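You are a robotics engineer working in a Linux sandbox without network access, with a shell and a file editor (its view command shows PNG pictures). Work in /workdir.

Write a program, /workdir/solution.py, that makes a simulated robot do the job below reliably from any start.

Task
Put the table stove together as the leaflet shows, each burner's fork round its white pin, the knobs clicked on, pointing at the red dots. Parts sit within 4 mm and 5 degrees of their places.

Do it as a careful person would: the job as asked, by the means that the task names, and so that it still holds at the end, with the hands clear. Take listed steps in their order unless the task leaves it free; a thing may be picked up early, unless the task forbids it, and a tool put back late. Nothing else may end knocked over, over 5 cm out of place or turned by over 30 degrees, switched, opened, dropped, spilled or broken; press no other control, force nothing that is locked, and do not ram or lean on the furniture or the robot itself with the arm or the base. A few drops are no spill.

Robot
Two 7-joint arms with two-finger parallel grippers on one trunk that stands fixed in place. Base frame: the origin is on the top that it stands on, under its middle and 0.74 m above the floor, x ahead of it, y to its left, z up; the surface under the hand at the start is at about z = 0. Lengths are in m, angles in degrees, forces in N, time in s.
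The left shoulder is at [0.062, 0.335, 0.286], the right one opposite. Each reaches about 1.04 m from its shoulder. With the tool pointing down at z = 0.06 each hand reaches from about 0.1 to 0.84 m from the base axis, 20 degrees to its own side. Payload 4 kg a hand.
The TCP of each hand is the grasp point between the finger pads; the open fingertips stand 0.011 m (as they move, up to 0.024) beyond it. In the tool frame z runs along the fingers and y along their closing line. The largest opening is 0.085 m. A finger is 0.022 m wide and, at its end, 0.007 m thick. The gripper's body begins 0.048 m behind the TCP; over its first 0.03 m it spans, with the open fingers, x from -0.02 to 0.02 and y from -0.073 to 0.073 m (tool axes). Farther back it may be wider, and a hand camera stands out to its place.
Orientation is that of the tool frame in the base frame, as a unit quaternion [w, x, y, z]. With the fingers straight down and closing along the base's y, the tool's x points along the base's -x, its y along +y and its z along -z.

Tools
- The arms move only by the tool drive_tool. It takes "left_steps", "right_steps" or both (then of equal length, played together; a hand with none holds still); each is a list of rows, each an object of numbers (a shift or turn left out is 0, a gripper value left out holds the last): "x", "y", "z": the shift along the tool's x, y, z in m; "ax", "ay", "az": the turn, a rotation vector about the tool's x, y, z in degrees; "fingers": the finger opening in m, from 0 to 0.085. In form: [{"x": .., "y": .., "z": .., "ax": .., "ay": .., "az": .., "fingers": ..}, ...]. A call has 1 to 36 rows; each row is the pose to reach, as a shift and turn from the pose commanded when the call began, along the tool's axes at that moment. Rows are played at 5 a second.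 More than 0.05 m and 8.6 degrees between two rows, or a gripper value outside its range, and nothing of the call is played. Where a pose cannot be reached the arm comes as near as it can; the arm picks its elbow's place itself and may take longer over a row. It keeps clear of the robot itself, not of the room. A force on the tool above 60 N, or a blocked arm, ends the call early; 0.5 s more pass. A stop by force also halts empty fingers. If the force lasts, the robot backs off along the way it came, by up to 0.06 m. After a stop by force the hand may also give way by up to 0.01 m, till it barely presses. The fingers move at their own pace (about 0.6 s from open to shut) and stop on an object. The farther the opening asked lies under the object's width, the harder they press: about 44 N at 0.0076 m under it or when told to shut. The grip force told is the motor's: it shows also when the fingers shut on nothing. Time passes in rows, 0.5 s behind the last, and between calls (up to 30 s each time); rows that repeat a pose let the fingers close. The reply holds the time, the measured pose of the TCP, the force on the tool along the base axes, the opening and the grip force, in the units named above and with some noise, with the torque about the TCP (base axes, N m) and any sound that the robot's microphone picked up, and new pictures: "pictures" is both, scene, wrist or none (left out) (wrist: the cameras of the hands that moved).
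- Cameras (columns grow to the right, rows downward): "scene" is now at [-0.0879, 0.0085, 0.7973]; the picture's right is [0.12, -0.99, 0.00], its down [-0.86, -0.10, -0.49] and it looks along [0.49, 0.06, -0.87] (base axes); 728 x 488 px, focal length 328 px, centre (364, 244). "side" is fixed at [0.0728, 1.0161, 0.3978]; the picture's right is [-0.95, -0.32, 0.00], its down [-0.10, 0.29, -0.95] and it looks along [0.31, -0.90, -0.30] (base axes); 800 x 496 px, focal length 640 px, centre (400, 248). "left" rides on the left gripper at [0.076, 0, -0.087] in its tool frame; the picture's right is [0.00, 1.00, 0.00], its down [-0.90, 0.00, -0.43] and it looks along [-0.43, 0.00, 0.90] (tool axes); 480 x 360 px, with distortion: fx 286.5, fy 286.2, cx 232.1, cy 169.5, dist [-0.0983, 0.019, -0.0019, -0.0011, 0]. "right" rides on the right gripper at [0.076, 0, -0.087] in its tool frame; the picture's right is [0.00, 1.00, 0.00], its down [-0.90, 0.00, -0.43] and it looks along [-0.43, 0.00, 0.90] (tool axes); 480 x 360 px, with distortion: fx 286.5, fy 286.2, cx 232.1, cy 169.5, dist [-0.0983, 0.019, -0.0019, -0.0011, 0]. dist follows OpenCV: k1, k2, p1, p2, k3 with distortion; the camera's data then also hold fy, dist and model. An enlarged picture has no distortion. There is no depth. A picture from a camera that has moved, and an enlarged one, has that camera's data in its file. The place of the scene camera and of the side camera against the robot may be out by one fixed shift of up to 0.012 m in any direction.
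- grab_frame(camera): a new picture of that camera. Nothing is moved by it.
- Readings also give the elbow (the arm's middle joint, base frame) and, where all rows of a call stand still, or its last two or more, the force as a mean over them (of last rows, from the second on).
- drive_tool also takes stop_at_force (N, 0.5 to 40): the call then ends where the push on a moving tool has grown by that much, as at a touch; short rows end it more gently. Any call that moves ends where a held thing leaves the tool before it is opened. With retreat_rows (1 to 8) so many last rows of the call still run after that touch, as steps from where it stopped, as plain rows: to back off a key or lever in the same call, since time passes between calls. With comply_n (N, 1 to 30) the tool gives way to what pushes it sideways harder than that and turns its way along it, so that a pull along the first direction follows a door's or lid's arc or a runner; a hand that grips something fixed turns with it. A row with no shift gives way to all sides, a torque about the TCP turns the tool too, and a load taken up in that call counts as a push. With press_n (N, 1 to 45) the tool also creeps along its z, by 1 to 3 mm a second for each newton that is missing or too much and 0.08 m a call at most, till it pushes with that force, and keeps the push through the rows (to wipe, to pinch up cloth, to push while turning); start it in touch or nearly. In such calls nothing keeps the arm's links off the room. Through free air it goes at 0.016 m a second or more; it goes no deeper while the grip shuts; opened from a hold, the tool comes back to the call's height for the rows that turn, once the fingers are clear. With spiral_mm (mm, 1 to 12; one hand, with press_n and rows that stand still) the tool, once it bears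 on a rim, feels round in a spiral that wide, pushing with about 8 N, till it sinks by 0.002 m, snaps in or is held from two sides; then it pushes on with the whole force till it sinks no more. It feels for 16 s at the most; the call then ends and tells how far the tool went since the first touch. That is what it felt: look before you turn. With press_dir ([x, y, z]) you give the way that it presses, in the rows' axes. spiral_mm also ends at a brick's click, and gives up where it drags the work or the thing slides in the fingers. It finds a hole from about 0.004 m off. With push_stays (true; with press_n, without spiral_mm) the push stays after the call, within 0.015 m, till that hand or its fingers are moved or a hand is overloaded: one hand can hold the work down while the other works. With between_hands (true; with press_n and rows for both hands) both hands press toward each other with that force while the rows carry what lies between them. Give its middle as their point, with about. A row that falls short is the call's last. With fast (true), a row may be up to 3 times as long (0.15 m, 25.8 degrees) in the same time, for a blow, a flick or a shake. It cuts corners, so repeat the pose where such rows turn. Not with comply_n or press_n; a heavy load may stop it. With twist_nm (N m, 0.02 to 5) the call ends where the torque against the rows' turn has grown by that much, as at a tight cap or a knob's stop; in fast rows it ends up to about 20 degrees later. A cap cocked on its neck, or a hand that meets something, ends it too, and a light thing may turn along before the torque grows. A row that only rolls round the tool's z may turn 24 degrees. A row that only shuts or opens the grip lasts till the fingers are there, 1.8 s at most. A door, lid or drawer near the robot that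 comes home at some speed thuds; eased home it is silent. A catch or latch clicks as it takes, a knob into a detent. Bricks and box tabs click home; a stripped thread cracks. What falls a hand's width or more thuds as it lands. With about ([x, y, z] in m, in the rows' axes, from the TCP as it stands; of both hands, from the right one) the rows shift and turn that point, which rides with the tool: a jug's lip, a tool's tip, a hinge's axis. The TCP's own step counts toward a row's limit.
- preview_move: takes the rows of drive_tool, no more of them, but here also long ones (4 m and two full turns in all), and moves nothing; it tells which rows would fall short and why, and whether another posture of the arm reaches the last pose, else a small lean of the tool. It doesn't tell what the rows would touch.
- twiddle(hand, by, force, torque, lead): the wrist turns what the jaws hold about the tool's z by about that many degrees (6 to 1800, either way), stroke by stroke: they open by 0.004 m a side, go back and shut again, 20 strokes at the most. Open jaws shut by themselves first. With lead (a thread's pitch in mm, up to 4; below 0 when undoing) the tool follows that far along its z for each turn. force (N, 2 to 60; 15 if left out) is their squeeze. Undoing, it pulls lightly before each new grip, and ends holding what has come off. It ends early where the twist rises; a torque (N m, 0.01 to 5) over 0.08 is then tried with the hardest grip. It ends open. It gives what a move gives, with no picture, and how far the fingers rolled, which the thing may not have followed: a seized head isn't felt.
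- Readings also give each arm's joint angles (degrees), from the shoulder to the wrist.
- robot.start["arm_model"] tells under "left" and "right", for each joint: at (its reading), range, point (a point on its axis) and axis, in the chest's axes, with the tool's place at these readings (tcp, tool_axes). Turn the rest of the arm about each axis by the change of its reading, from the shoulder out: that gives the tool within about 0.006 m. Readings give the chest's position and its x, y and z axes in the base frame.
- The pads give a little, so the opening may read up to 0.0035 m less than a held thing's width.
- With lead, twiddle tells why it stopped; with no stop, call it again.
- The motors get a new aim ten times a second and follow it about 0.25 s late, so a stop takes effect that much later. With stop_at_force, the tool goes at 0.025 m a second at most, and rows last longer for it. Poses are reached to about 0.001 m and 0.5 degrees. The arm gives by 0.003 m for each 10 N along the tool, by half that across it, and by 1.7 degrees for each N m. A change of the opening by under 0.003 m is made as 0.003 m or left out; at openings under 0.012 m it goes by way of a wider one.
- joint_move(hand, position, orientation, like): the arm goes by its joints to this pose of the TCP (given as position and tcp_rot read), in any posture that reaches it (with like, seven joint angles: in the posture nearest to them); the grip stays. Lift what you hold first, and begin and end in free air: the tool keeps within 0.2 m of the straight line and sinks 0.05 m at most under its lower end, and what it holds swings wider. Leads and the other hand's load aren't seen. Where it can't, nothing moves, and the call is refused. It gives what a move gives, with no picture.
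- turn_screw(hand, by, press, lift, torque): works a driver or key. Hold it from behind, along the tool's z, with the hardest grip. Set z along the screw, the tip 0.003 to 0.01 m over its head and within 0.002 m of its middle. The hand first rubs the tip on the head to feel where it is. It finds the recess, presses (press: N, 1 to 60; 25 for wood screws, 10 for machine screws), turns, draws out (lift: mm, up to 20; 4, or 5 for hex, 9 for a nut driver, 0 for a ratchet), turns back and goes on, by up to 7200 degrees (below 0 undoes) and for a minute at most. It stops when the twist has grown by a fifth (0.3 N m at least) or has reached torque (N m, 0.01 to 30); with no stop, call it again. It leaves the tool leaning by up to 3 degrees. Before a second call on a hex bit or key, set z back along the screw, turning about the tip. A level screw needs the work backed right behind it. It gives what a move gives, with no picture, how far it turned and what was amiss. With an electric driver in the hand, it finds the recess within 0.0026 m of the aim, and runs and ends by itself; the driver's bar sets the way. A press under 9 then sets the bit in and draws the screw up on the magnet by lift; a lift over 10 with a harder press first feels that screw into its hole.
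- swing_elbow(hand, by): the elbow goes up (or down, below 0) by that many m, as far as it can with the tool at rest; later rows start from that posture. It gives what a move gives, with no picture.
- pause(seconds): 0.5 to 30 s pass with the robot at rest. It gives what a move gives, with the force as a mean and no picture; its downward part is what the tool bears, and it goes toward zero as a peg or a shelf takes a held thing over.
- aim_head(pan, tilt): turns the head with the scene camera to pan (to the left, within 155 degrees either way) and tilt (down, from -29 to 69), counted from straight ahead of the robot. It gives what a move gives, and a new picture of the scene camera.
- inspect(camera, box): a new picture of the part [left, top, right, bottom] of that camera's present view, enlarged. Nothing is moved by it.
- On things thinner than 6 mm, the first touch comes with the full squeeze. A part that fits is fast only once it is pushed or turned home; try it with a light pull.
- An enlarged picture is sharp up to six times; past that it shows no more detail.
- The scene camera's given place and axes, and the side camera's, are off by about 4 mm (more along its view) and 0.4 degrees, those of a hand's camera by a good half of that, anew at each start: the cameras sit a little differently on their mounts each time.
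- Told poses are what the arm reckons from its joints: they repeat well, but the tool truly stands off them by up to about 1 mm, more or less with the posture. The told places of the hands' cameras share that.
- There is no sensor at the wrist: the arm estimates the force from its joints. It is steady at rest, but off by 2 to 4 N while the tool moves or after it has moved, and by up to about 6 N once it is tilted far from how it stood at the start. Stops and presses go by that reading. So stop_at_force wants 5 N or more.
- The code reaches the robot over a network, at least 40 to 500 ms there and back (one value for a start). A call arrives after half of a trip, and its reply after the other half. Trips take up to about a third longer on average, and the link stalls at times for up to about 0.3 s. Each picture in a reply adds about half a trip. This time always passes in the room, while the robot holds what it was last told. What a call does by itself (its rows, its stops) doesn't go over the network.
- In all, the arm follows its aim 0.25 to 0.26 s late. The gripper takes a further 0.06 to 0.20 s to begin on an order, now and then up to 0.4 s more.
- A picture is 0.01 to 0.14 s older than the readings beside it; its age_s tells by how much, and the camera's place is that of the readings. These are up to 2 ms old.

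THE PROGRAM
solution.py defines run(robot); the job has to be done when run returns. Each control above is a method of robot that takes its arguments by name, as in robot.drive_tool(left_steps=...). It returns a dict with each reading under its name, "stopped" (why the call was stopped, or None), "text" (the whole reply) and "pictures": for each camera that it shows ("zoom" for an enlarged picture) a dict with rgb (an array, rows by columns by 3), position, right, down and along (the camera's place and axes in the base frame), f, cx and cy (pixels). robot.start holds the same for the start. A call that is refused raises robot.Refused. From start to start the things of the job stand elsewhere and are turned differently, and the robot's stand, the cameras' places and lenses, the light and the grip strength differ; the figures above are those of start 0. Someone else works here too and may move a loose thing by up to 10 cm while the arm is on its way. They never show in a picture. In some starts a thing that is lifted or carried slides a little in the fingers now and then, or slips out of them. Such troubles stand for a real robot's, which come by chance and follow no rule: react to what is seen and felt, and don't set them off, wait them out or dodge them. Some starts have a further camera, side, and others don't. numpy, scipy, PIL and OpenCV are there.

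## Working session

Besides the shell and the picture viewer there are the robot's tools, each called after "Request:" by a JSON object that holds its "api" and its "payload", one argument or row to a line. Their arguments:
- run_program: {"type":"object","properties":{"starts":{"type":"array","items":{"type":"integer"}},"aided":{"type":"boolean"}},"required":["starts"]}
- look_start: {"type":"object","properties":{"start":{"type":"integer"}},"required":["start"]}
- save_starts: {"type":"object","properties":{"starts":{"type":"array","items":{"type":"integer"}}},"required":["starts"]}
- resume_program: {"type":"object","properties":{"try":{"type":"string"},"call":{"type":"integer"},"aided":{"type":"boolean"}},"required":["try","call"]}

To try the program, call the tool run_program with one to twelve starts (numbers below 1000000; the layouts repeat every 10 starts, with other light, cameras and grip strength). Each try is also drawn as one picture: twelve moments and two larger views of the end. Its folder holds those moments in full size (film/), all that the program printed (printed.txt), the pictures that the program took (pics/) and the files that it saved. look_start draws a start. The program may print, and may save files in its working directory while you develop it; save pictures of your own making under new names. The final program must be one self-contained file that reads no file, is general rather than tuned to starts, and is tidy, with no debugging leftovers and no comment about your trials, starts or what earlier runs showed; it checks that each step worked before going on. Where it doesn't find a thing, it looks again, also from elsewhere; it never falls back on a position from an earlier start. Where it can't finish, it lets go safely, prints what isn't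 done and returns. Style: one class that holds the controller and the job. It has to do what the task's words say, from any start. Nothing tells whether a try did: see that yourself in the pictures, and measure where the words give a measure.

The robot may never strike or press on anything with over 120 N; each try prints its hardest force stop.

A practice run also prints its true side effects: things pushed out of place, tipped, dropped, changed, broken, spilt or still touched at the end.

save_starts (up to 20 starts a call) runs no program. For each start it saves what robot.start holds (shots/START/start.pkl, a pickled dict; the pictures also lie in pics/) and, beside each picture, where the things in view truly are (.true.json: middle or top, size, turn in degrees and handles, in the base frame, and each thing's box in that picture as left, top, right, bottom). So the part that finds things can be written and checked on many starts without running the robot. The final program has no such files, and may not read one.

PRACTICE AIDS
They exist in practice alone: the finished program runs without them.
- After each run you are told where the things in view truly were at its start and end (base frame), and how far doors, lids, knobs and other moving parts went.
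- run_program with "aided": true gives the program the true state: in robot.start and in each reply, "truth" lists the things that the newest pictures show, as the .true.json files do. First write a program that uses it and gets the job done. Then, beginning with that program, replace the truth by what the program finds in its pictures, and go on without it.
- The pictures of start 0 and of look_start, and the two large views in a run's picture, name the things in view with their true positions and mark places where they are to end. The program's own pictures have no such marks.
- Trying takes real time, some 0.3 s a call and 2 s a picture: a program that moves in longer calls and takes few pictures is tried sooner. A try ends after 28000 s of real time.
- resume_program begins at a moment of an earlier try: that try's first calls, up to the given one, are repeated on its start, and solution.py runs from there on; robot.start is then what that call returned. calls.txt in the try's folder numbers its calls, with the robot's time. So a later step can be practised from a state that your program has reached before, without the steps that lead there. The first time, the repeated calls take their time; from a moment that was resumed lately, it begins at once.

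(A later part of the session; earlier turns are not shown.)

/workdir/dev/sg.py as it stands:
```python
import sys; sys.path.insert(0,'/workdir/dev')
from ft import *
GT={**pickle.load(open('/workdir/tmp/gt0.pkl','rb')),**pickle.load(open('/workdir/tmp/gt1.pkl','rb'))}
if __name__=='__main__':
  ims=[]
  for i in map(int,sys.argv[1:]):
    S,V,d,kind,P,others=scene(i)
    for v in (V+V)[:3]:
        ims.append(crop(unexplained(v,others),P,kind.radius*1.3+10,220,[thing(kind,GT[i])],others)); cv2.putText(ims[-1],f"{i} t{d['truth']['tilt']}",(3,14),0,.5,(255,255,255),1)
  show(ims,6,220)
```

```bash
cd /workdir; cat src/c_ctl.py
```

```text
class StoveAssembly:
    """Drives the two arms and does the job."""

    def __init__(self, robot):
        self.robot = robot
        self.state = dict(robot.start)
        self.aim = {hand: self.tool(hand) for hand in HANDS}
        self.mount = {hand: np.eye(4) for hand in HANDS}
        self.stove = None
        self.parts = []
        self.held = None
        self.table = None
        self.lens = {}
        self.failed = []
        self.heard = ''
        self.room = [thing(shape('headroom', [block(700, 0, 550, 1500, 0, 265)], 999.), np.eye(4))]

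    # ------------------------------------------------------------ readings

    def call(self, control, **arguments):
        reply = getattr(self.robot, control)(**arguments)
        self.state.update(reply)
        self.heard += ' '.join(line for line in reply['text'].splitlines() if line.startswith('heard'))
        return reply

    def tool(self, hand):
        w, x, y, z = self.state[hand + '_tcp_rot']
        pose = shift(*np.multiply(self.state[hand + '_position'], 1000))
        pose[:3, :3] = Rotation.from_quat([x, y, z, w]).as_matrix()
        return pose

    def joints(self, hand):
        return JOINT_SIGNS[hand] * self.state[hand + '_joint angles']

    def opening(self, hand):
        return float(np.clip(1000 * self.state[hand + '_grip_width'], 0, WIDE_OPEN))

    def obstacles(self, hand, without=None):
        """All that this hand has to keep clear of. The other arm counts as parked once the stove is known."""
        other = HANDS[hand == 'left']
        arm = links(other, self.joints(other) if self.stove is None else PARKED[other])
        fixed = [thing(TRUNK, np.eye(4))] + [thing(COLUMN, shift(*SHOULDER[side][:2, 3])) for side in HANDS]
        loose = [part for part in self.parts if part is not without and not (self.held and part is self.held.part)]
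        return self.room + [self.stove] * bool(self.stove) + fixed + loose + [thing(kind, pose) for kind, pose in zip(LINKS, arm)]

    # ------------------------------------------------------------ moving

    def route(self, hand, goal):
        """Postures to pass, such that moving the joints evenly from one to the next touches nothing."""
        start, balls, obstacles = self.joints(hand), hand_balls(self.opening(hand)), self.obstacles(hand)
        if self.held and self.held.hand == hand:
            points = self.held.part.kind.points[::4]
            balls = np.vstack([balls, np.c_[moved(self.held.pose, points), np.full(len(points), 2.)]])
        ends = np.array([start, goal])
        end_tools, end_gaps = links(hand, ends)[2], clearance(hand, ends, balls, obstacles)

        def raised(tool):
            rise, limit = grid((40., 90, 150, 230), (720., 420))
            wrist = (inv(SHOULDER[hand]) @ tool @ shift(z=-WRIST_TO_TOOL))[:3, 3]
            limit = np.minimum(limit, np.sqrt(np.maximum(715 ** 2 - (wrist[2] + rise) ** 2, 1)))
            pull = np.minimum(limit / length(wrist[:2]) - 1, 0)
            postures = joints_for(hand, shift(wrist[0] * pull, wrist[1] * pull, rise) @ tool)
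            return [()] + [(tuple(q),) for q in np.unique(postures[np.isfinite(strain(postures))].round(1), axis=0)]

        def free(a, b):
            postures = np.linspace(a, b, int(way_length(a, b) / 8) + 3)
            away = length(links(hand, postures)[2][:, None, :3, 3] - end_tools[:, :3, 3])
            needed = np.minimum((end_gaps - 2 + .15 * away[..., None]).min(1), 18)
            return (clearance(hand, postures, balls, obstacles) >= needed).all()

        ways = [(tuple(start), *up, *down, tuple(goal)) for up in raised(end_tools[0]) for down in raised(end_tools[1])]
        ways.sort(key=lambda way: sum(way_length(a, b) + 30 for a, b in zip(way, way[1:])))
        known = {}
        for way in ways:
            legs = list(zip(way, way[1:]))
            if all(known[leg] if leg in known else known.setdefault(leg, free(*leg)) for leg in legs):
                return [q for a, b in legs for q in np.linspace(a, b, int(abs(a[0] - b[0]) / 65) + 2)[1:]]
        return None

    def travel(self, hand, goal):
        """Takes the tool to a pose through free air. Tells whether it got there."""
        other = HANDS[hand == 'left']
        if self.stove is not None and not self.parked(other) and not self.park(other):
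            return False
        way = self.route(hand, joints_for(hand, goal))
        for joints in way or []:
            pose = links(hand, joints)[2]
            x, y, z, w = Rotation.from_matrix(pose[:3, :3]).as_quat().tolist()
            try:
                reply = self.call('joint_move', hand=hand, position=(pose[:3, 3] / 1000).tolist(),
                                  orientation=[w, x, y, z], like=(JOINT_SIGNS[hand] * joints).tolist())
            except self.robot.Refused:
                return False
            if not self.arrived(hand, pose, reply):
                return False
        return way is not None

    def arrived(self, hand, goal, reply):
        """Takes note of how a move ended. A part that slips out interrupts whatever is being done."""
        miss = twist_of(inv(goal) @ self.tool(hand))
        self.aim[hand] = self.tool(hand) if reply['stopped'] else goal
        if self.held and self.held.hand == hand and (self.opening(hand) < 1.5 or 'left the tool' in str(reply['stopped'])):
            raise InterruptedError('the part has left the fingers')
        return not reply['stopped'] and length(miss[:3]) < 4 and length(miss[3:]) < 2

    def parked(self, hand):
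        return length((self.tool(hand) - links(hand, PARKED[hand])[2])[:3, 3]) < 20

    def park(self, hand):
        return self.parked(hand) or self.travel(hand, links(hand, PARKED[hand])[2])

    def slide(self, hand, goal, **options):
        """Moves the tool along a straight line. Tells whether it got there."""
        twist = twist_of(inv(self.aim[hand]) @ goal)
        count = int(max(length(twist[:3]) / 25, length(twist[3:]) / 6)) + 1
        rows = [dict(zip(('x', 'y', 'z', 'ax', 'ay', 'az'), (twist * ([.001] * 3 + [1] * 3) * (i + 1) / count).tolist()))
                for i in range(count)]
        return self.arrived(hand, goal, self.call('drive_tool', **{hand + '_steps': rows}, **options))

    def fingers(self, hand, opening):
        self.call('drive_tool', **{hand + '_steps': [{'fingers': opening / 1000}]})

    # ------------------------------------------------------------ looking

    def picture(self, hand, tiles):
        """The hand camera's whole view without distortion, pieced together from enlarged tiles."""
        whole = self.robot.start['pictures'][hand]
        size = np.array(whole['rgb'].shape[1::-1])
        pieces = []
        for corner in itertools.product(range(tiles), repeat=2):
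            box = np.clip([size * corner // tiles - 12, size * np.add(corner, 1) // tiles + 12], 0, size)
            pieces.append(self.robot.inspect(camera=hand, box=box.ravel().tolist())['pictures']['zoom'])
        if tiles == 1:
            return pieces[0]
        joined = dict(pieces[0], **{key: whole[key] * tiles for key in ('f', 'cx', 'cy')})
        total, weight = 0, 1e-6
        for piece in pieces:
            scale = joined['f'] / piece['f']
            place = np.c_[scale * np.eye(2), [joined[key] - .5 - scale * (piece[key] - .5) for key in ('cx', 'cy')]]
            inside = np.pad(np.ones(np.subtract(piece['rgb'].shape[:2], 2), np.uint8), 1)
            fade = cv2.warpAffine(cv2.distanceTransform(inside, cv2.DIST_C, 3), place, size * tiles)[..., None]
            total, weight = total + fade * cv2.warpAffine(piece['rgb'], place, size * tiles), weight + fade
        joined['rgb'] = (total / weight).round().astype(np.uint8)
        return joined

    def look(self, hand, tiles=1):
        """A view of the hand's camera, with the hand itself blanked out."""
        view, tool = view_of(self.picture(hand, tiles), self.mount[hand]), self.tool(hand)
        for side in (1, -1):
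            *rows, knuckle = finger_sections(self.opening(hand), side)
            rows.append(np.vstack([knuckle + (3, 0, 3, 2), (0, 0, -72, 27)]))
            for pair in zip(rows, rows[1:]):
                balls = np.vstack(pair)
                blank_out(view, np.c_[moved(tool, balls[:, :3]), balls[:, 3]])
        return view

    def screens(self, hand, without=None):
        """The things that may hide a part from this hand's camera."""
        things = [other for other in self.obstacles(hand, without) if other.kind.name not in ('headroom', 'walls', 'table')]
        return things + ([thing(self.held.part.kind, self.tool(self.held.hand) @ self.held.pose)] if self.held else [])

    def survey(self):
        """Finds table, stove and leaflet with the head's camera."""
        if not all([self.park(hand) for hand in HANDS]) and not all(self.park(hand) for hand in HANDS):
            raise RuntimeError('the arms cannot be moved out of the view')
        views = []
        for pans in ((20, -20), (0,), (45, -45)):
            views += [view_of(self.call('aim_head', pan=pan, tilt=60)['pictures']['scene'], np.eye(4)) for pan in pans]
            self.table = find_table(views)
            if self.table is None:
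                continue
            corners = moved(self.table.pose, np.array([(*self.table.half * signs, 0) for signs in itertools.product((1, -1), repeat=2)]))
            area = (*corners[:, :2].min(0) + 150, *corners[:, :2].max(0) - 150)
            stoves = [settle(view, STOVE, pose, 8, steps(4, 2)) for view in views for pose in candidates(view, STOVE, area, 0, 4)]
            stove = max(stoves, key=lambda found: found.evidence, default=None)
            if stove is None or stove.share < .55:
                continue
            leaflet = max((find_leaflet(view, self.table, [stove]) for view in views), key=lambda found: found.evidence)
            if leaflet.share > .6:
                break
        else:
            raise RuntimeError('the table with stove and leaflet is not in sight')
        deep, wide = self.table.half
        walls = [block(deep + 490, 0, 500, 2000, 0, 2000)] + [block(0, side * (wide + 595), 2000, 500, 0, 2000)
                                                              for side in (1, -1) if side * self.table.pose[1, 3] + wide > 620]
        self.stove = stove
        self.room = [leaflet, thing(shape('walls', walls, 999.), self.table.pose),
                     thing(shape('table', [block(0, 0, deep, wide, -50, 0)], 999.), self.table.pose),
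                     thing(shape('headroom', [block(0, 0, deep, wide, 0, TABLE_LEAD)], 999.), self.table.pose)]

    def vantages(self, hand, targets, span):
        """Free tool poses from which the hand's camera looks at one of the targets, with postures and costs."""
        if hand not in self.lens:
            self.lens[hand] = (self.look(hand), self.tool(hand))
        view, tool = self.lens[hand]
        index, angle, lean = grid(np.arange(len(targets)), np.arange(0, 360, 30), (-10, 5, 20, 30))
        poses = turn(Z, angle) @ FINGERS_DOWN @ turn(Y, lean)
        focus = (inv(tool) @ view.pose @ shift(y=-.06 * span, z=span))[:3, 3]
        poses[:, :3, 3] = targets[index] - poses[:, :3, :3] @ focus
        joints = joints_for(hand, poses)
        cost = strain(joints)
        free = np.isfinite(cost)
        free[free] = clearance(hand, joints[free], hand_balls(WIDE_OPEN), self.obstacles(hand)).min(-1) > 25
        return poses[free], joints[free], cost[free]

    def look_at(self, hand, targets, roll, span, tiles=1):
        """A slanting view of one of the targets with the wrist rolled about so far, or None."""
        tools, joints, cost = self.vantages(hand, targets, span)
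        order = np.argsort(cost + abs(joints[:, 6] - roll) / 20 + 2 * tools[:, 2, X])
        if any(self.travel(hand, tools[i]) for i in order[:4]):
            self.open_to(hand, WIDE_OPEN)
            return self.look(hand, tiles)
        return None

    def calibrate(self, hand):
        """Finds how the hand's camera truly sits, and where the stove is, from views all round the stove."""
        views, poses = [], []
        for roll, span in ((-115, 270), (0, 340), (115, 270), (60, 300), (-60, 300), (-140, 330), (140, 330)):
            targets = moved(self.stove.pose, np.array([(x, y, 70.) for x in (-40, 0, 40) for y in (-30, 0)]))
            view = self.look_at(hand, targets, roll, span)
            if view is not None:
                found = settle(view, STOVE, self.stove.pose, 20, steps(2, 1))
                found = refined([view], STOVE, found.pose, (4, 4, 4, .5, .5, 1), (4, 2, 1.2, 1))
                if found.share > .55:
                    views.append(view)
                    poses.append(found.pose)
            if len(views) < 3:
                continue
            start = level(poses[0] @ pose_of(np.mean([twist_of(inv(poses[0]) @ pose) for pose in poses], 0)))
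            x = adjust(views, STOVE, lambda x: (start @ pose_of(x[:6]), pose_of(x[6:])),
                       (4, 4, .3, 0, 0, 1, 3, 3, 4, .3, .3, .3), (6, 4, 2, 1.2, 1))
            stove, mount = start @ pose_of(x[:6]), pose_of(x[6:])
            if sighting([remounted(view, mount) for view in views], STOVE, stove).share > .55:
                self.stove.pose, self.mount[hand] = stove, self.mount[hand] @ mount
                return
        raise RuntimeError(f'the {hand} camera does not find the stove')

    def table_cells(self, pitch, margin):
        """Points of the table top, at least `margin` from its edge and from the fixed things on it."""
        x, y = grid(*[steps(half - margin - pitch / 2, pitch) for half in self.table.half])
        cells = moved(self.table.pose, np.c_[x, y, 0 * x])
        for other in self.screens('left'):
            if other.kind not in PARTS:
                cells = cells[distance(other.kind.prisms, moved(inv(other.pose), cells)) > margin]
        return cells

    def loose(self, kind=None):
        """The known parts, or those of one kind, that are neither fitted nor in a hand."""
        return [part for part in self.parts
                if part.station is None and kind in (None, part.kind) and not (self.held and part is self.held.part)]

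    def missing(self):
        """The kinds of which fewer are known than the stove needs."""
        return [kind for kind in PARTS
                if sum(part.kind is kind for part in self.parts) < sum(needed is kind for needed, _ in LEAFLET_ORDER)]

    def take_stock(self, hand, view):
        """Brings the list of loose parts up to date with a view."""
        fixed = [other for other in self.screens(hand) if other not in self.loose()]
        doubted = []
        for part in self.loose():
            points = moved(part.pose, part.kind.points[::5])
            if in_sight(view, points, self.screens(hand, part)).mean() > .75 and pixel_size(view, points).max() < 1.3:
                found = recognise(view, part.kind, part.pose, 6, self.screens(hand, part))
                if found is None:
                    doubted.append(part)
                elif found.pixel < 1.3 * part.pixel or apart(found.pose, part.pose) > 3:
                    vars(part).update(vars(found), serial=part.serial)
        cells = self.table_cells(20, 0)
        cells = cells[in_sight(view, cells, fixed) & (pixel_size(view, cells) < 1.3)]
        if not len(cells) or not (doubted or self.missing()):
            return doubted
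        area = (*cells[:, :2].min(0), *cells[:, :2].max(0))
        for found in parts_in(view, PARTS, area, fixed):
            if found.pixel > 1.3 or length(cells - found.pose[:3, 3]).min() > 40:
                continue
            rivals = [part for part in self.loose() if overlap(part, found)]
            if any(part not in doubted and (part.kind is found.kind or part.evidence > found.evidence) for part in rivals):
                continue
            self.parts = [part for part in self.parts if part not in rivals]
            if found.kind not in self.missing():
                old = min(self.loose(found.kind), key=lambda part: (part not in doubted, apart(part.pose, found.pose)), default=None)
                if old is None or (old not in doubted and found.share < min(old.share, .8)):
                    continue
                self.parts.remove(old)
            self.parts.append(found)
        return [part for part in doubted if part in self.parts]

    def search(self, wanted, near=None, looks=12):
        """Looks the table over, where it has been seen least, until none of the wanted kinds is missing."""
        cells = self.table_cells(30, 10)
        unseen = np.ones(len(cells)) if near is None else .03 + np.exp(-(length(cells - near[:3, 3]) / 200) ** 2)
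        lookouts = {}
        for hand in HANDS:
            tools, joints, cost = self.vantages(hand, self.table_cells(110, 0), 400)
            view, tool = self.lens[hand]
            points = moved(tool @ inv(tools), cells)
            covered = (lookup(cv2.erode(view.free, np.ones((25, 25))), pixels(view, points)) > 0) & (pixel_size(view, points) < 2)
            lookouts[hand] = tools, joints, covered, 1 / (4 + cost)
        for _ in range(looks):
            if not any(kind in wanted for kind in self.missing()):
                return True
            gains = {hand: covered @ unseen * worth / (1 + self.effort(hand, joints))
                     for hand, (_, joints, covered, worth) in lookouts.items()}
            hand = max(HANDS, key=lambda hand: gains[hand].max(initial=0))
            (tools, joints, covered, worth), best = lookouts[hand], gains[hand].argmax()
            worth[way_length(joints, joints[best]) < 120] *= .2
            if self.travel(hand, tools[best]):
                self.open_to(hand, WIDE_OPEN)
                view = self.look(hand, 2)
                self.take_stock(hand, view)
                unseen[covered[best]] *= np.where(in_sight(view, cells[covered[best]], self.screens(hand)), .04, .6)
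        return not any(kind in wanted for kind in self.missing())

    def open_to(self, hand, opening):
        if abs(self.opening(hand) - opening) > 3:
            self.fingers(hand, opening)

    # ------------------------------------------------------------ planning

    def effort(self, hand, joints):
        """What it costs to get this hand from where it is to the postures."""
        return way_length(joints, self.joints(hand)) / 1500 + .3 * (not self.parked(HANDS[hand == 'left']))

    def rate(self, hand, part, tools, lead, opening, from_here=False):
        """What it costs to grip or release the part with the tool at these poses; infinite where it cannot be."""
        flat = tools.reshape(-1, 4, 4)
        joints = joints_for(hand, np.stack([flat, flat @ shift(z=-20), shift(z=lead + 10) @ flat, flat @ HOVER], 1))
        cost = strain(joints).max(1) + (self.effort(hand, joints[:, 3]) if from_here else 0)
        for side, pose in self.failed:
            cost += 3 * (side == hand) * (length((flat - pose)[:, :3].reshape(-1, 12) * np.tile((60, 60, 60, 1), 3)) < 55)
        able = np.isfinite(cost)
        obstacles = [other for other in self.obstacles(hand, part) if other.kind.name != 'headroom']
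        near = np.array([other.kind in PARTS or other.kind is STOVE or other.kind.name == 'table' for other in obstacles])
        gaps = clearance(hand, joints[able], hand_balls(opening), obstacles).min(1) - np.where(near, .8, 8)
        cost[able] += np.where(gaps < 0, np.inf, 2 * np.clip(1 - gaps / 10, 0, 1) ** 2).sum(1)
        return cost.reshape(tools.shape[:-2])

    def seat(self, kind, station):
        return self.stove.pose @ shift(STATIONS[station]) @ shift(*kind.seat)

    def free_spots(self, part):
        """Poses on the table at which the part may be set down."""
        cells = self.table_cells(35, part.kind.radius + 25)
        room = np.full(len(cells), 60.)
        for other in self.loose():
            if other is not part:
                reach = length(other.kind.points[:, :2]).max() + length(part.kind.points[:, :2]).max()
                room = np.minimum(room, length(cells[:, :2] - other.pose[:2, 3]) - reach)
        return shift(*cells[room > 15].T)

    def plan(self, part, station):
        """The best way to grip the part: for its seat, for a spot where it can be gripped anew, or to put it aside."""
        kind, ways = part.kind, same_ways(part.kind)[:, None]
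        grips, awkward = grips_for(kind)
        picks = {hand: self.rate(hand, part, part.pose @ ways @ grips, TABLE_LEAD, kind.opening, True) + awkward for hand in HANDS}
        plans = []

        def offer(hand, grips, cost, width=kind.width, opening=kind.opening, station=None, spot=None):
            plans.append(SimpleNamespace(cost=cost.min(), hand=hand, grip=grips.reshape(-1, 4, 4)[cost.argmin()],
                                         width=width, opening=opening, station=station, spot=spot))

        def best():
            return min(plans, key=lambda plan: plan.cost)

        if station is None:
            for hand in HANDS:
                offer(hand, ways @ grips, picks[hand])
            return best()
        puts = {hand: self.rate(hand, part, self.seat(kind, station) @ ways @ grips, kind.lead, kind.opening).min(0) for hand in HANDS}
        for hand in HANDS:
            offer(hand, ways @ grips, picks[hand] + puts[hand], station=station)
        if best().cost > RELAY_COST + 2.5:
            spots = self.free_spots(part)
            spots = spots[np.argsort(apart(spots, part.pose) + apart(spots, self.seat(kind, station))
                                     + 2 * np.maximum(*[abs(apart(spots, SHOULDER[hand]) - 470) for hand in HANDS]))[:40]]
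            spots = (spots[:, None] @ turn(Z, np.arange(0, 360 / max(kind.fold, 1), 30 if kind.fold else 360))).reshape(-1, 1, 1, 4, 4)

            def at_spots(hand, cost):
                few = np.argsort(cost)[:4]
                return few, self.rate(hand, part, spots @ ways[::1 if kind.fold else 2] @ grips[few], TABLE_LEAD, kind.opening).min(1) + cost[few]

            onward = np.min([at_spots(hand, puts[hand] + awkward)[1].min(1, initial=np.inf) for hand in HANDS], 0)
            for hand in HANDS if len(spots) else ():
                few, cost = at_spots(hand, picks[hand].min(0))
                cost = cost + onward[:, None] + RELAY_COST
                spot, grip = np.unravel_index(cost.argmin(), cost.shape)
                offer(hand, ways[picks[hand][:, few[grip]].argmin()] @ grips[few[grip]], cost.min(), spot=spots[spot, 0, 0])
        if best().cost > RIGHTING_COST and kind.waist and tilt_of(part.pose) > 10:
            grips, awkward = righting_grips(kind, part.pose)
            width, opening = 2 * kind.radius, 2 * kind.radius + 14
            for hand in HANDS if len(grips) else ():
                cost = self.rate(hand, part, part.pose @ grips, TABLE_LEAD, opening, True)
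                offer(hand, grips, cost + awkward + RIGHTING_COST, width, opening)
        return best()
```

```bash
cd /workdir; cat src/d_job.py
```

```text
    # ------------------------------------------------------------ picking

    def pick(self, part, station):
        """Takes the part up, measuring it on the way. Tells whether it is in the hand."""
        plan, measured = self.plan(part, station), False
        for _ in range(4):
            if not np.isfinite(plan.cost):
                return False
            hand, tool = plan.hand, part.pose @ plan.grip
            away = twist_of(inv(self.tool(hand)) @ tool @ HOVER)
            if measured and length(away[:3]) < 25 and length(away[3:]) < 12:
                break
            self.open_to(hand, plan.opening)
            if not self.travel(hand, tool @ HOVER):
                self.failed.append((hand, tool))
                return False
            view = self.look(hand)
            self.take_stock(hand, view)
            if part not in self.parts:
                return False
            measured = self.measure(hand, part, 4, view)
            if not measured and length((tool - part.pose @ plan.grip)[:3, 3]) < 25:
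                self.failed.append((hand, tool))
                self.lose(part, part.pose, tilt_of(part.pose) > 0)
                return False
            plan = self.plan(part, station)
        else:
            return False
        self.open_to(hand, plan.opening)
        closing_in = self.slide(hand, tool @ shift(z=-40)) and self.measure(hand, part, 2, self.look(hand))
        tool = part.pose @ plan.grip
        if closing_in and self.slide(hand, tool @ shift(z=-22)) and self.slide(hand, tool, stop_at_force=9):
            self.fingers(hand, 0)
            if abs(self.opening(hand) - plan.width) < (3.2 if plan.width < 20 else 4.5):
                self.held = SimpleNamespace(part=part, pose=inv(plan.grip), **vars(plan))
                self.find_in_hand(self.look(hand))
                self.slide(hand, shift(z=TABLE_LEAD + 10) @ tool)
                return True
            self.fingers(hand, plan.opening)
        if closing_in:
            self.failed.append((hand, tool))
        self.slide(hand, tool @ HOVER)
        return False

    def measure(self, hand, part, reach, view):
        """Takes a loose part's pose from a fresh view. Tells whether it still lies about where it was thought."""
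        found = recognise(view, part.kind, part.pose, reach, self.screens(hand, part))
        if found is not None:
            vars(part).update(vars(found), serial=part.serial)
        return found is not None

    def find_in_hand(self, view):
        """Measures how the held part sits between the fingers, in case it has slid."""
        kind, tool = self.held.part.kind, self.tool(self.held.hand)
        pose, pinch = tool @ self.held.pose, tool @ shift(z=fingertip(self.held.width) - 5)
        along, deep = grid(steps(5, 1), steps(3, 1))
        slid = (pinch @ shift(along, 0, deep) @ inv(pinch) @ pose)[:, None] @ turn(Z, steps(12 * (kind in BURNERS), 2))
        slid = best_of(view, kind, pose, slid.reshape(-1, 4, 4), 1)[1]
        found, other = (refined([view], kind, start, (2, .7, 2, 1, 2, 1), (2, 1.2, .8, .6), pivot=pinch) for start in (pose, slid))
        found = other if other.evidence > found.evidence + 6 else found
        if found.share > .55:
            self.held.pose = inv(tool) @ found.pose

    # ------------------------------------------------------------ placing

    def find_stove(self, hand, view):
        """Takes the stove's pose from the view, if enough of it shows."""
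        screens = [other for other in self.screens(hand) if other is not self.stove]
        found = refined([view], STOVE, self.stove.pose, (.7, .7, 0, 0, 0, .15), (2, 1.2, 1), screens)
        for reach, turns in ((16, steps(6, 1.5)), (100, steps(20, 4))):
            if found.share < .5 and found.count > 40:
                found = settle(view, STOVE, self.stove.pose, reach, turns, screens)
        if found.share > .55 and found.count > 40:
            change = found.pose @ inv(self.stove.pose)
            self.stove.pose = found.pose
            for part in self.parts:
                if part.station is not None:
                    part.pose = change @ part.pose

    def set_down(self, base, places):
        """Brings the held part to the best of these places on `base`, the stove or the table, and lets go.

        Tells whether it did.
        """
        held, hand, part = self.held, self.held.hand, self.held.part
        lead = part.kind.lead if base is self.stove else TABLE_LEAD
        places = inv(base.pose) @ places.reshape(-1, 4, 4)
        for _ in range(3):
            cost = self.rate(hand, part, base.pose @ places @ inv(held.pose), lead, held.opening, True)
            if not np.isfinite(cost.min(initial=np.inf)):
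                return False
            place = places[cost.argmin()]
            tool = base.pose @ place @ inv(held.pose)
            if self.travel(hand, shift(z=lead + 10) @ tool):
                for _ in range(3):
                    view = self.look(hand)
                    self.find_in_hand(view)
                    (self.find_stove if base is self.stove else self.take_stock)(hand, view)
                    tool = base.pose @ place @ inv(held.pose)
                    change = twist_of(inv(self.aim[hand] @ held.pose) @ shift(z=lead) @ base.pose @ place)
                    free = np.isfinite(self.rate(hand, part, tool[None], lead, held.opening)[0])
                    if not free or (length(change[:3]) < 1 and length(change[3:]) < 1.2):
                        break
                    self.slide(hand, shift(z=lead) @ tool)
                if free and self.lower(tool, base is self.stove):
                    self.let_go(base.pose @ place)
                    return True
                self.slide(hand, shift(z=lead + 10) @ tool)
            self.failed.append((hand, tool))
        return False

    def lower(self, tool, onto_stove):
        """Lowers the held part until it bears; a knob is then pushed till it clicks. Tells whether it is home."""
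        hand, self.heard = self.held.hand, ''
        self.slide(hand, shift(z=-4) @ tool, stop_at_force=7)
        short = self.tool(hand)[Z, 3] - tool[Z, 3]
        if not onto_stove:
            return short < 15
        if self.held.part.kind is not KNOB or short > 9:
            return short < 3
        for force in (28, 38):
            if 'snap' not in self.heard:
                self.slide(hand, shift(z=-force / 2.3) @ tool, stop_at_force=force)
                self.slide(hand, self.tool(hand))
        return 'snap' in self.heard

    def let_go(self, pose):
        """Opens the fingers and draws them back from the part, which is now taken to have this pose."""
        held, self.held = self.held, None
        self.fingers(held.hand, held.opening)
        held.part.pose = pose
        for back in (25, 75):
            self.slide(held.hand, self.aim[held.hand] @ shift(z=-back))

    def put_aside(self):
        """Sets the held part on the table, as nearly upright as the arm allows; from a slant it rights itself."""
        hand, part, line = self.held.hand, self.held.part, self.held.pose[Y, :3]
        spots = self.free_spots(part)[:, None] @ turn(Z, np.arange(0, 360, 20))
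        for slant in (0, 25, 45, 58, 66, 73):
            poses = np.array([pose_of([0, 0, 0, *line * slant * side]) for side in (1, -1)])
            poses = shift(z=-moved(poses, part.kind.points)[..., Z].min(1)) @ poses
            if self.set_down(self.table, spots[:, :, None] @ poses):
                break
        else:
            if not self.set_down(self.table, part.pose):
                self.slide(hand, shift(z=-self.tool(hand)[Z, 3]) @ self.tool(hand), stop_at_force=7)
                self.let_go(self.tool(hand) @ self.held.pose)
        self.lose(part, part.pose, True)

    # ------------------------------------------------------------ finding again

    def lose(self, part, near, fallen):
        """Forgets where a part is and looks for it anew; a fallen one may lie any way up."""
        self.parts.remove(part)
        self.search([part.kind], near)

    def sits_right(self, hand, part):
        """Checks in a picture that the part lies at its seat."""
        view, seat = self.look(hand), part.pose
        found = refined([view], part.kind, seat, (2, 2, 1, 1.5, 1.5, 2 * bool(part.kind.fold)), (2.5, 1.5, 1, .7), self.screens(hand, part))
        miss = twist_of(inv(seat) @ found.pose)
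        return found.share > .5 and length(miss[:3]) < 3.5 and length(miss[3:]) < 4.5

    # ------------------------------------------------------------ the job

    def fitted(self, kind, station):
        return any(part.kind is kind and part.station == station for part in self.parts)

    def blocker(self, part):
        """The nearest other part that can be lifted away, if one is near enough to be in the fingers' way."""
        gaps = [(distance(other.kind.prisms, moved(inv(other.pose), part.pose[None, :3, 3]))[0], other.serial, other)
                for other in self.parts if other is not part and (other.station is None or other.kind is SUPPORT)]
        gap, _, other = min(gaps, default=(np.inf, 0, None))
        return other if gap < part.kind.radius + 70 else None

    def work_on(self, kind, station):
        """One attempt to bring a part of this kind nearer to its seat."""
        if kind in self.missing():
            self.search([kind])
        if not self.loose(kind):
            raise RuntimeError(f'the {kind.name} is not to be found')
        cost, _, part = min((self.plan(part, station).cost, part.serial, part) for part in self.loose(kind))
        if not np.isfinite(cost):
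            part, station = self.blocker(part), None
            if part is None:
                raise RuntimeError(f'the {kind.name} lies out of reach')
            part.station = None
        try:
            if not self.pick(part, station):
                return
            held = self.held
            if held.station is not None and self.set_down(self.stove, self.seat(kind, station) @ same_ways(kind)):
                part.station = station
                self.sits_right(held.hand, part)
            elif held.spot is None or not self.set_down(self.table, held.spot @ same_ways(kind)):
                self.put_aside()
        except InterruptedError:
            hand, self.held = self.held.hand, None
            place = self.tool(hand)
            self.slide(hand, shift(z=30) @ place)
            self.lose(part, place, True)

    def run(self):
        try:
            self.survey()
            for hand in HANDS:
                self.calibrate(hand)
            self.search(PARTS)
            attempts = dict.fromkeys(range(len(LEAFLET_ORDER)), 0)
            while to_do := [step for step in attempts if not self.fitted(*LEAFLET_ORDER[step])]:
                attempts[to_do[0]] += 1
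                if attempts[to_do[0]] > 12:
                    raise RuntimeError(f'the {LEAFLET_ORDER[to_do[0]][0].name} could not be fitted')
                self.work_on(*LEAFLET_ORDER[to_do[0]])
            print('The stove is put together.')
        except (RuntimeError, self.robot.Refused) as trouble:
            print(f'Stopped: {trouble}. Not fitted:', ', '.join(kind.name for kind, station in LEAFLET_ORDER if not self.fitted(kind, station)))
        for hand in HANDS:
            self.park(hand)


def run(robot):
    StoveAssembly(robot).run()
```

```bash
cd /workdir; cat dev/build.sh; cat dev/log.py; cat dev/brief.sh; cat dev/ft.py; cat dev/lp.py; dev/build.sh dev/log.py; ls runs
```

```text
#!/bin/sh
# usage: build.sh [tail]
cd /workdir; cat src/*.py > tmp/core.py
if [ -n "$1" ]; then cat tmp/core.py "$@" > solution.py; else cp tmp/core.py solution.py; fi
python3 -m py_compile solution.py




def run(robot):
    import pickle, time, functools, traceback
    np.set_printoptions(precision=1, suppress=True, linewidth=200)
    log = open('log.txt', 'w', buffering=1); T0 = time.time(); N = dict(pic=0, call=0, depth=0)
    G = globals(); C = StoveAssembly
    def yaw(T): return np.degrees(np.arctan2(T[1, 0], T[0, 0]))
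    def d(o):
        if isinstance(o, np.ndarray) and o.shape == (4, 4): return f"<{o[0,3]:.1f} {o[1,3]:.1f} {o[2,3]:.1f} y{yaw(o):.1f} t{min(tilt_of(o),180-tilt_of(o)):.1f}>"
        if isinstance(o, np.ndarray): return f'array{o.shape}'
        if isinstance(o, SimpleNamespace):
            if hasattr(o, 'prisms'): return o.name
            if hasattr(o, 'kind'): return f"{o.kind.name}{d(o.pose)}" + (f"s{o.share:.2f}n{o.count}" if hasattr(o, 'share') else '')
            if hasattr(o, 'grip'): return f"plan {o.hand} c{o.cost:.1f} lean{np.degrees(np.arctan2(o.grip[2,0],-o.grip[2,2])):.0f} w{o.width:.0f} st{o.station} spot{d(o.spot)}"
            return 'view' if hasattr(o, 'rgb') else 'ns'
        if isinstance(o, (list, tuple)): return '[' + ','.join(d(x) for x in o[:16]) + ']'
        if isinstance(o, float): return f'{o:.1f}'
        return str(o)[:60]
    def say(*a): print(f"{time.time()-T0:4.0f} c{N['call']} " + ' ' * N['depth'] + ' '.join(map(str, a)), file=log)
    G['say'], G['d'] = say, d
    class R:
        Refused = robot.Refused; start = robot.start
        def __getattr__(s, n):
            def f(**k):
                N['call'] += 1
                try: r = getattr(robot, n)(**k)
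                except robot.Refused as e: N['call'] -= 1; say('REFUSED', n, e); raise
                if n in ('drive_tool', 'joint_move'):
                    ex = [l[:150] for l in r['text'].split('\n') if l and not l.startswith(('left_', 'right_', 'chest', 'head pan', 't:', 'left joints', 'right joints', 'truth')) and 'changed by as much' not in l]
                    if ex: say('!!', n, ex)
                N['truth'] = r.get('truth', N.get('truth'))
                return r
            return f
    def wrap(name, extra=None, pre=False):
        if not hasattr(C, name): return
        f = getattr(C, name)
        def g(s, *a, **k):
            if pre: say('>', name, *map(d, a))
            N['depth'] += 1; N['last'] = None
            try: r = f(s, *a, **k)
            finally: N['depth'] -= 1
            say(name, *map(d, a), k or '', '->', d(r), extra(s, a) if extra else '')
            return r
        setattr(C, name, g)
    sight = G['sighting']
    def sg(*a, **k): N['last'] = r = sight(*a, **k); return r
    G['sighting'] = sg
    last = lambda s, a: d(N['last'])
    def moved_to(s, a):
        e = twist_of(inv(a[1]) @ s.tool(a[0])); return f"err{(s.tool(a[0]) - a[1])[:3,3]} {length(e[3:]):.1f} q{s.joints(a[0]).round().astype(int)} F{s.state[a[0]+'_contact_force']} w{s.opening(a[0]):.1f}"
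    look = C.look
    def lk(s, hand, *a):
        pic = s.picture
        def keep(*b): N['p'] = pic(*b); return N['p']
        s.picture = keep; v = look(s, hand, *a); del s.picture; N['pic'] += 1
        pickle.dump(dict(pic=N['p'], hand=hand, tool=s.tool(hand), w=s.opening(hand), mount=s.mount[hand], stove=s.stove and s.stove.pose,
                         parts=[(p.kind.name, p.pose, p.station) for p in s.parts], room=[(o.kind.name, o.pose) for o in s.room],
                         held=s.held and (s.held.part.kind.name, s.held.pose, s.parts.index(s.held.part)), truth=N.get('truth')), open(f"v{N['pic']:03d}.pkl", 'wb'))
        say('look', hand, N['pic']); return v
    C.look = lk
    for n in ('travel', 'slide'): wrap(n, moved_to)
    wrap('fingers', lambda s, a: f"w{s.opening(a[0]):.1f}")
    wrap('survey', lambda s, a: d([s.stove] + s.room[:1]) + str(s.table and s.table.half))
    wrap('calibrate', lambda s, a: d(s.stove.pose) + str(twist_of(s.mount[a[0]]).round(2).tolist()))
    wrap('take_stock', lambda s, a: 'missing ' + d(s.missing()))
    wrap('search', lambda s, a: d(s.parts))
    for n in ('measure', 'sits_right', 'find_stove'): wrap(n, last)
    fih = C.find_in_hand
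    def fh(s, v): N['was'] = s.held.pose; return fih(s, v)
    C.find_in_hand = fh
    def vs_truth(kind, pose):
        T = [t for t in N.get('truth') or [] if t['name'] == kind.name]
        if not T: return ''
        c = (pose @ shift(0, 5.5 * (kind in BURNERS), kind.high[2] / 2))[:3, 3]
        t = min(T, key=lambda t: length(1000 * np.array(t['centre']) - c)); e = c - 1000 * np.array(t['centre'])
        dy = (yaw(pose) - t['yaw'] + 180 / max(kind.fold, 1)) % (360 / max(kind.fold, 1)) - 180 / max(kind.fold, 1)
        return f" E{e}" + (f"dy{dy:.0f}" if kind.fold else '') + f" tt{t['tilt']}/{tilt_of(pose):.0f}" + (' OFF' if length(e[:2]) > 2.2 or (kind.fold and abs(dy) > 3) else '')
    G['vs_truth'] = vs_truth
    wrap('find_in_hand', lambda s, a: f"s{N['last'].share:.2f} change{(s.held.pose - N['was'])[:3,3]}{twist_of(s.held.pose @ inv(N['was']))[3:]}" + vs_truth(s.held.part.kind, s.tool(s.held.hand) @ s.held.pose))
    for n in ('plan', 'lower', 'pick', 'set_down', 'put_aside', 'blocker', 'find_fallen', 'review'): wrap(n)
    wrap('lose', None, True)
    wrap('work_on', None, True)
    if 'experiment' in G: experiment(C, N, say)
    s = C(R())
    try: s.run()
    finally: print('real', round(time.time() - T0), 'pics', N['pic'])
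#!/bin/sh
# usage: brief.sh run [from-call] [to-call]
awk -v a=${2:-0} -v b=${3:-99999} '{c=substr($2,2)+0} c>=a && c<=b' /workdir/runs/$1/log.txt | grep -v -E " look |(travel|slide) .*-> True|fingers .* [1-9][0-9]* +->|> fit_part|take_stock .*\[\] missing \[\]" | sed -E 's/ view//; s/ +/ /g; s/^ ?[0-9]+ //; s/(measure [a-z]+) .* -> /\1 -> /; s/(pick|plan) ([a-z ]+)<[^>]*>[^ ]*/\1 \2/' | cut -c1-190
import sys; sys.path.insert(0,'/workdir/dev')
from dr import *
import core
def centre(f): return (f.pose@shift(0,5.5*(f.kind in BURNERS),f.kind.high[2]/2))[:3,3]
def scene(i):
    S,V,d=load(i); kind=KIND[d['kind']]; P=1000*np.array(d['truth']['centre'])
    others=[S.stove]+S.room+S.parts+[thing(TRUNK,np.eye(4))]+[thing(COLUMN,shift(*SHOULDER[h][:2,3])) for h in HANDS]
    return S,V,d,kind,P,others
if __name__=='__main__':
  out=sys.argv[1]; R={}
  for i in map(int,sys.argv[2:]):
    S,V,d,kind,P,others=scene(i); t0=time.time()
    c=P*(1,1,1)+(30,-20,0)
    F=fallen_part(V,kind,c,110,others); F=F or []
    good=lambda f: length(centre(f)-P)<4 and abs(tilt_of(f.pose)-d['truth']['tilt'])<6
    g=next((k for k,f in enumerate(F) if good(f)),None); b=next((f for f in F if not good(f)),None)
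    fm=lambda f: f"e{length(centre(f)-P):.1f} t{tilt_of(f.pose):.0f} s{f.share:.2f} ev{f.evidence:.0f}"
    print(i,kind.name,'t',d['truth']['tilt'],'z',round(P[2]),'| rank',g,fm(F[g]) if g is not None else '','| bad',b and fm(b),f'{time.time()-t0:.0f}s',flush=True)
    R[i]=[(f.pose,f.share,f.evidence) for f in F]; pickle.dump(R,open(f'/workdir/tmp/{out}.pkl','wb'))
import sys; sys.path.insert(0,'/workdir/dev')
from sg import *
def field_score(views,edges,poses,blur,px):
    return np.concatenate([sum(agreement(view, edges, some, blur / p).sum(1) for view,p in zip(views,px)) for some in np.array_split(poses, len(poses) // 40000 + 1)])
def lp(views,kind,places,G):
    chance = np.random.default_rng(0)
    middle = shift(z=np.mean(kind.waist or kind.plane)); G=G@middle
    shown = chance.permutation(np.flatnonzero((kind.look != UNSEEN) & (kind.look < WHITE)))
    o=f'np{len(places)} d{length(places-G[:3,3]).min():.0f}'
    px=[np.median(pixel_size(v,places)) for v in views]
    places = places[chance.integers(len(places), size=min(60 * len(places), 500000))]
    poses = shift(*places.T)
    poses[:, :3, :3] = Rotation.from_quat(chance.normal(size=(len(places), 4)) * ((1, 1, 1, 1) if kind.waist else (.2, .2, 1, 1))).as_matrix()
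    for fineness, count, kept, brood in ((7, 30, 3000, 30), (10, 40, 700, 70), (16, 60, 150, 150), (26, 100, 60, 200), (40, 150, 10, 1)):
        edges = SimpleNamespace(points=moved(inv(middle), kind.points[shown[:count]]), ways=kind.ways[shown[:count]])
        blur = kind.radius / fineness
        scores = field_score(views,edges,poses,blur,px); gs=field_score(views,edges,G[None],blur,px)[0]
        poses = poses[np.argsort(-scores)]
        niches = np.c_[poses[:, :3, 3] / kind.radius * 2.5, poses[:, :3, Z] * 1.5].round()
        best = poses[np.sort(np.unique(niches, axis=0, return_index=True)[1])[:kept]]
        near=(length(best[:,:3,3]-G[:3,3])<kind.radius/3)&(abs(best[:,:3,2]@G[:3,2])>.93)
        o+=f' | {near.argmax() if near.any() else None} gt{gs:.1f}/{scores.max():.1f}'
        twists = chance.normal(size=(brood, len(best), 6)) * np.repeat((.8 * blur, 70 / fineness), 3)
        twists[0] = 0
        changes = shift(*twists[..., :3].reshape(-1, 3).T)
        changes[:, :3, :3] = Rotation.from_rotvec(twists[..., 3:].reshape(-1, 3), degrees=True).as_matrix()
        poses = np.tile(best, (brood, 1, 1)) @ changes
    return o
for i in map(int,sys.argv[1:]):
    S,V,d,kind,P,others=scene(i); U=[unexplained(v,others) for v in V]; t0=time.time()
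    print(i,kind.name,lp(U,kind,resting_places(U,kind,P+(30,-20,0),110,others),GT[i]),round(time.time()-t0),flush=True)
002_start1
003_start6
004_start0
005_start0
006_start0
007_start0
009_start16
009_start27
009_start4
010_start0
011_start0
012_start1
012_start2
012_start3
013_start3
013_start4
013_start5
013_start6
013_start7
013_start8
014_start10
014_start11
014_start12
014_start13
014_start14
014_start15
```

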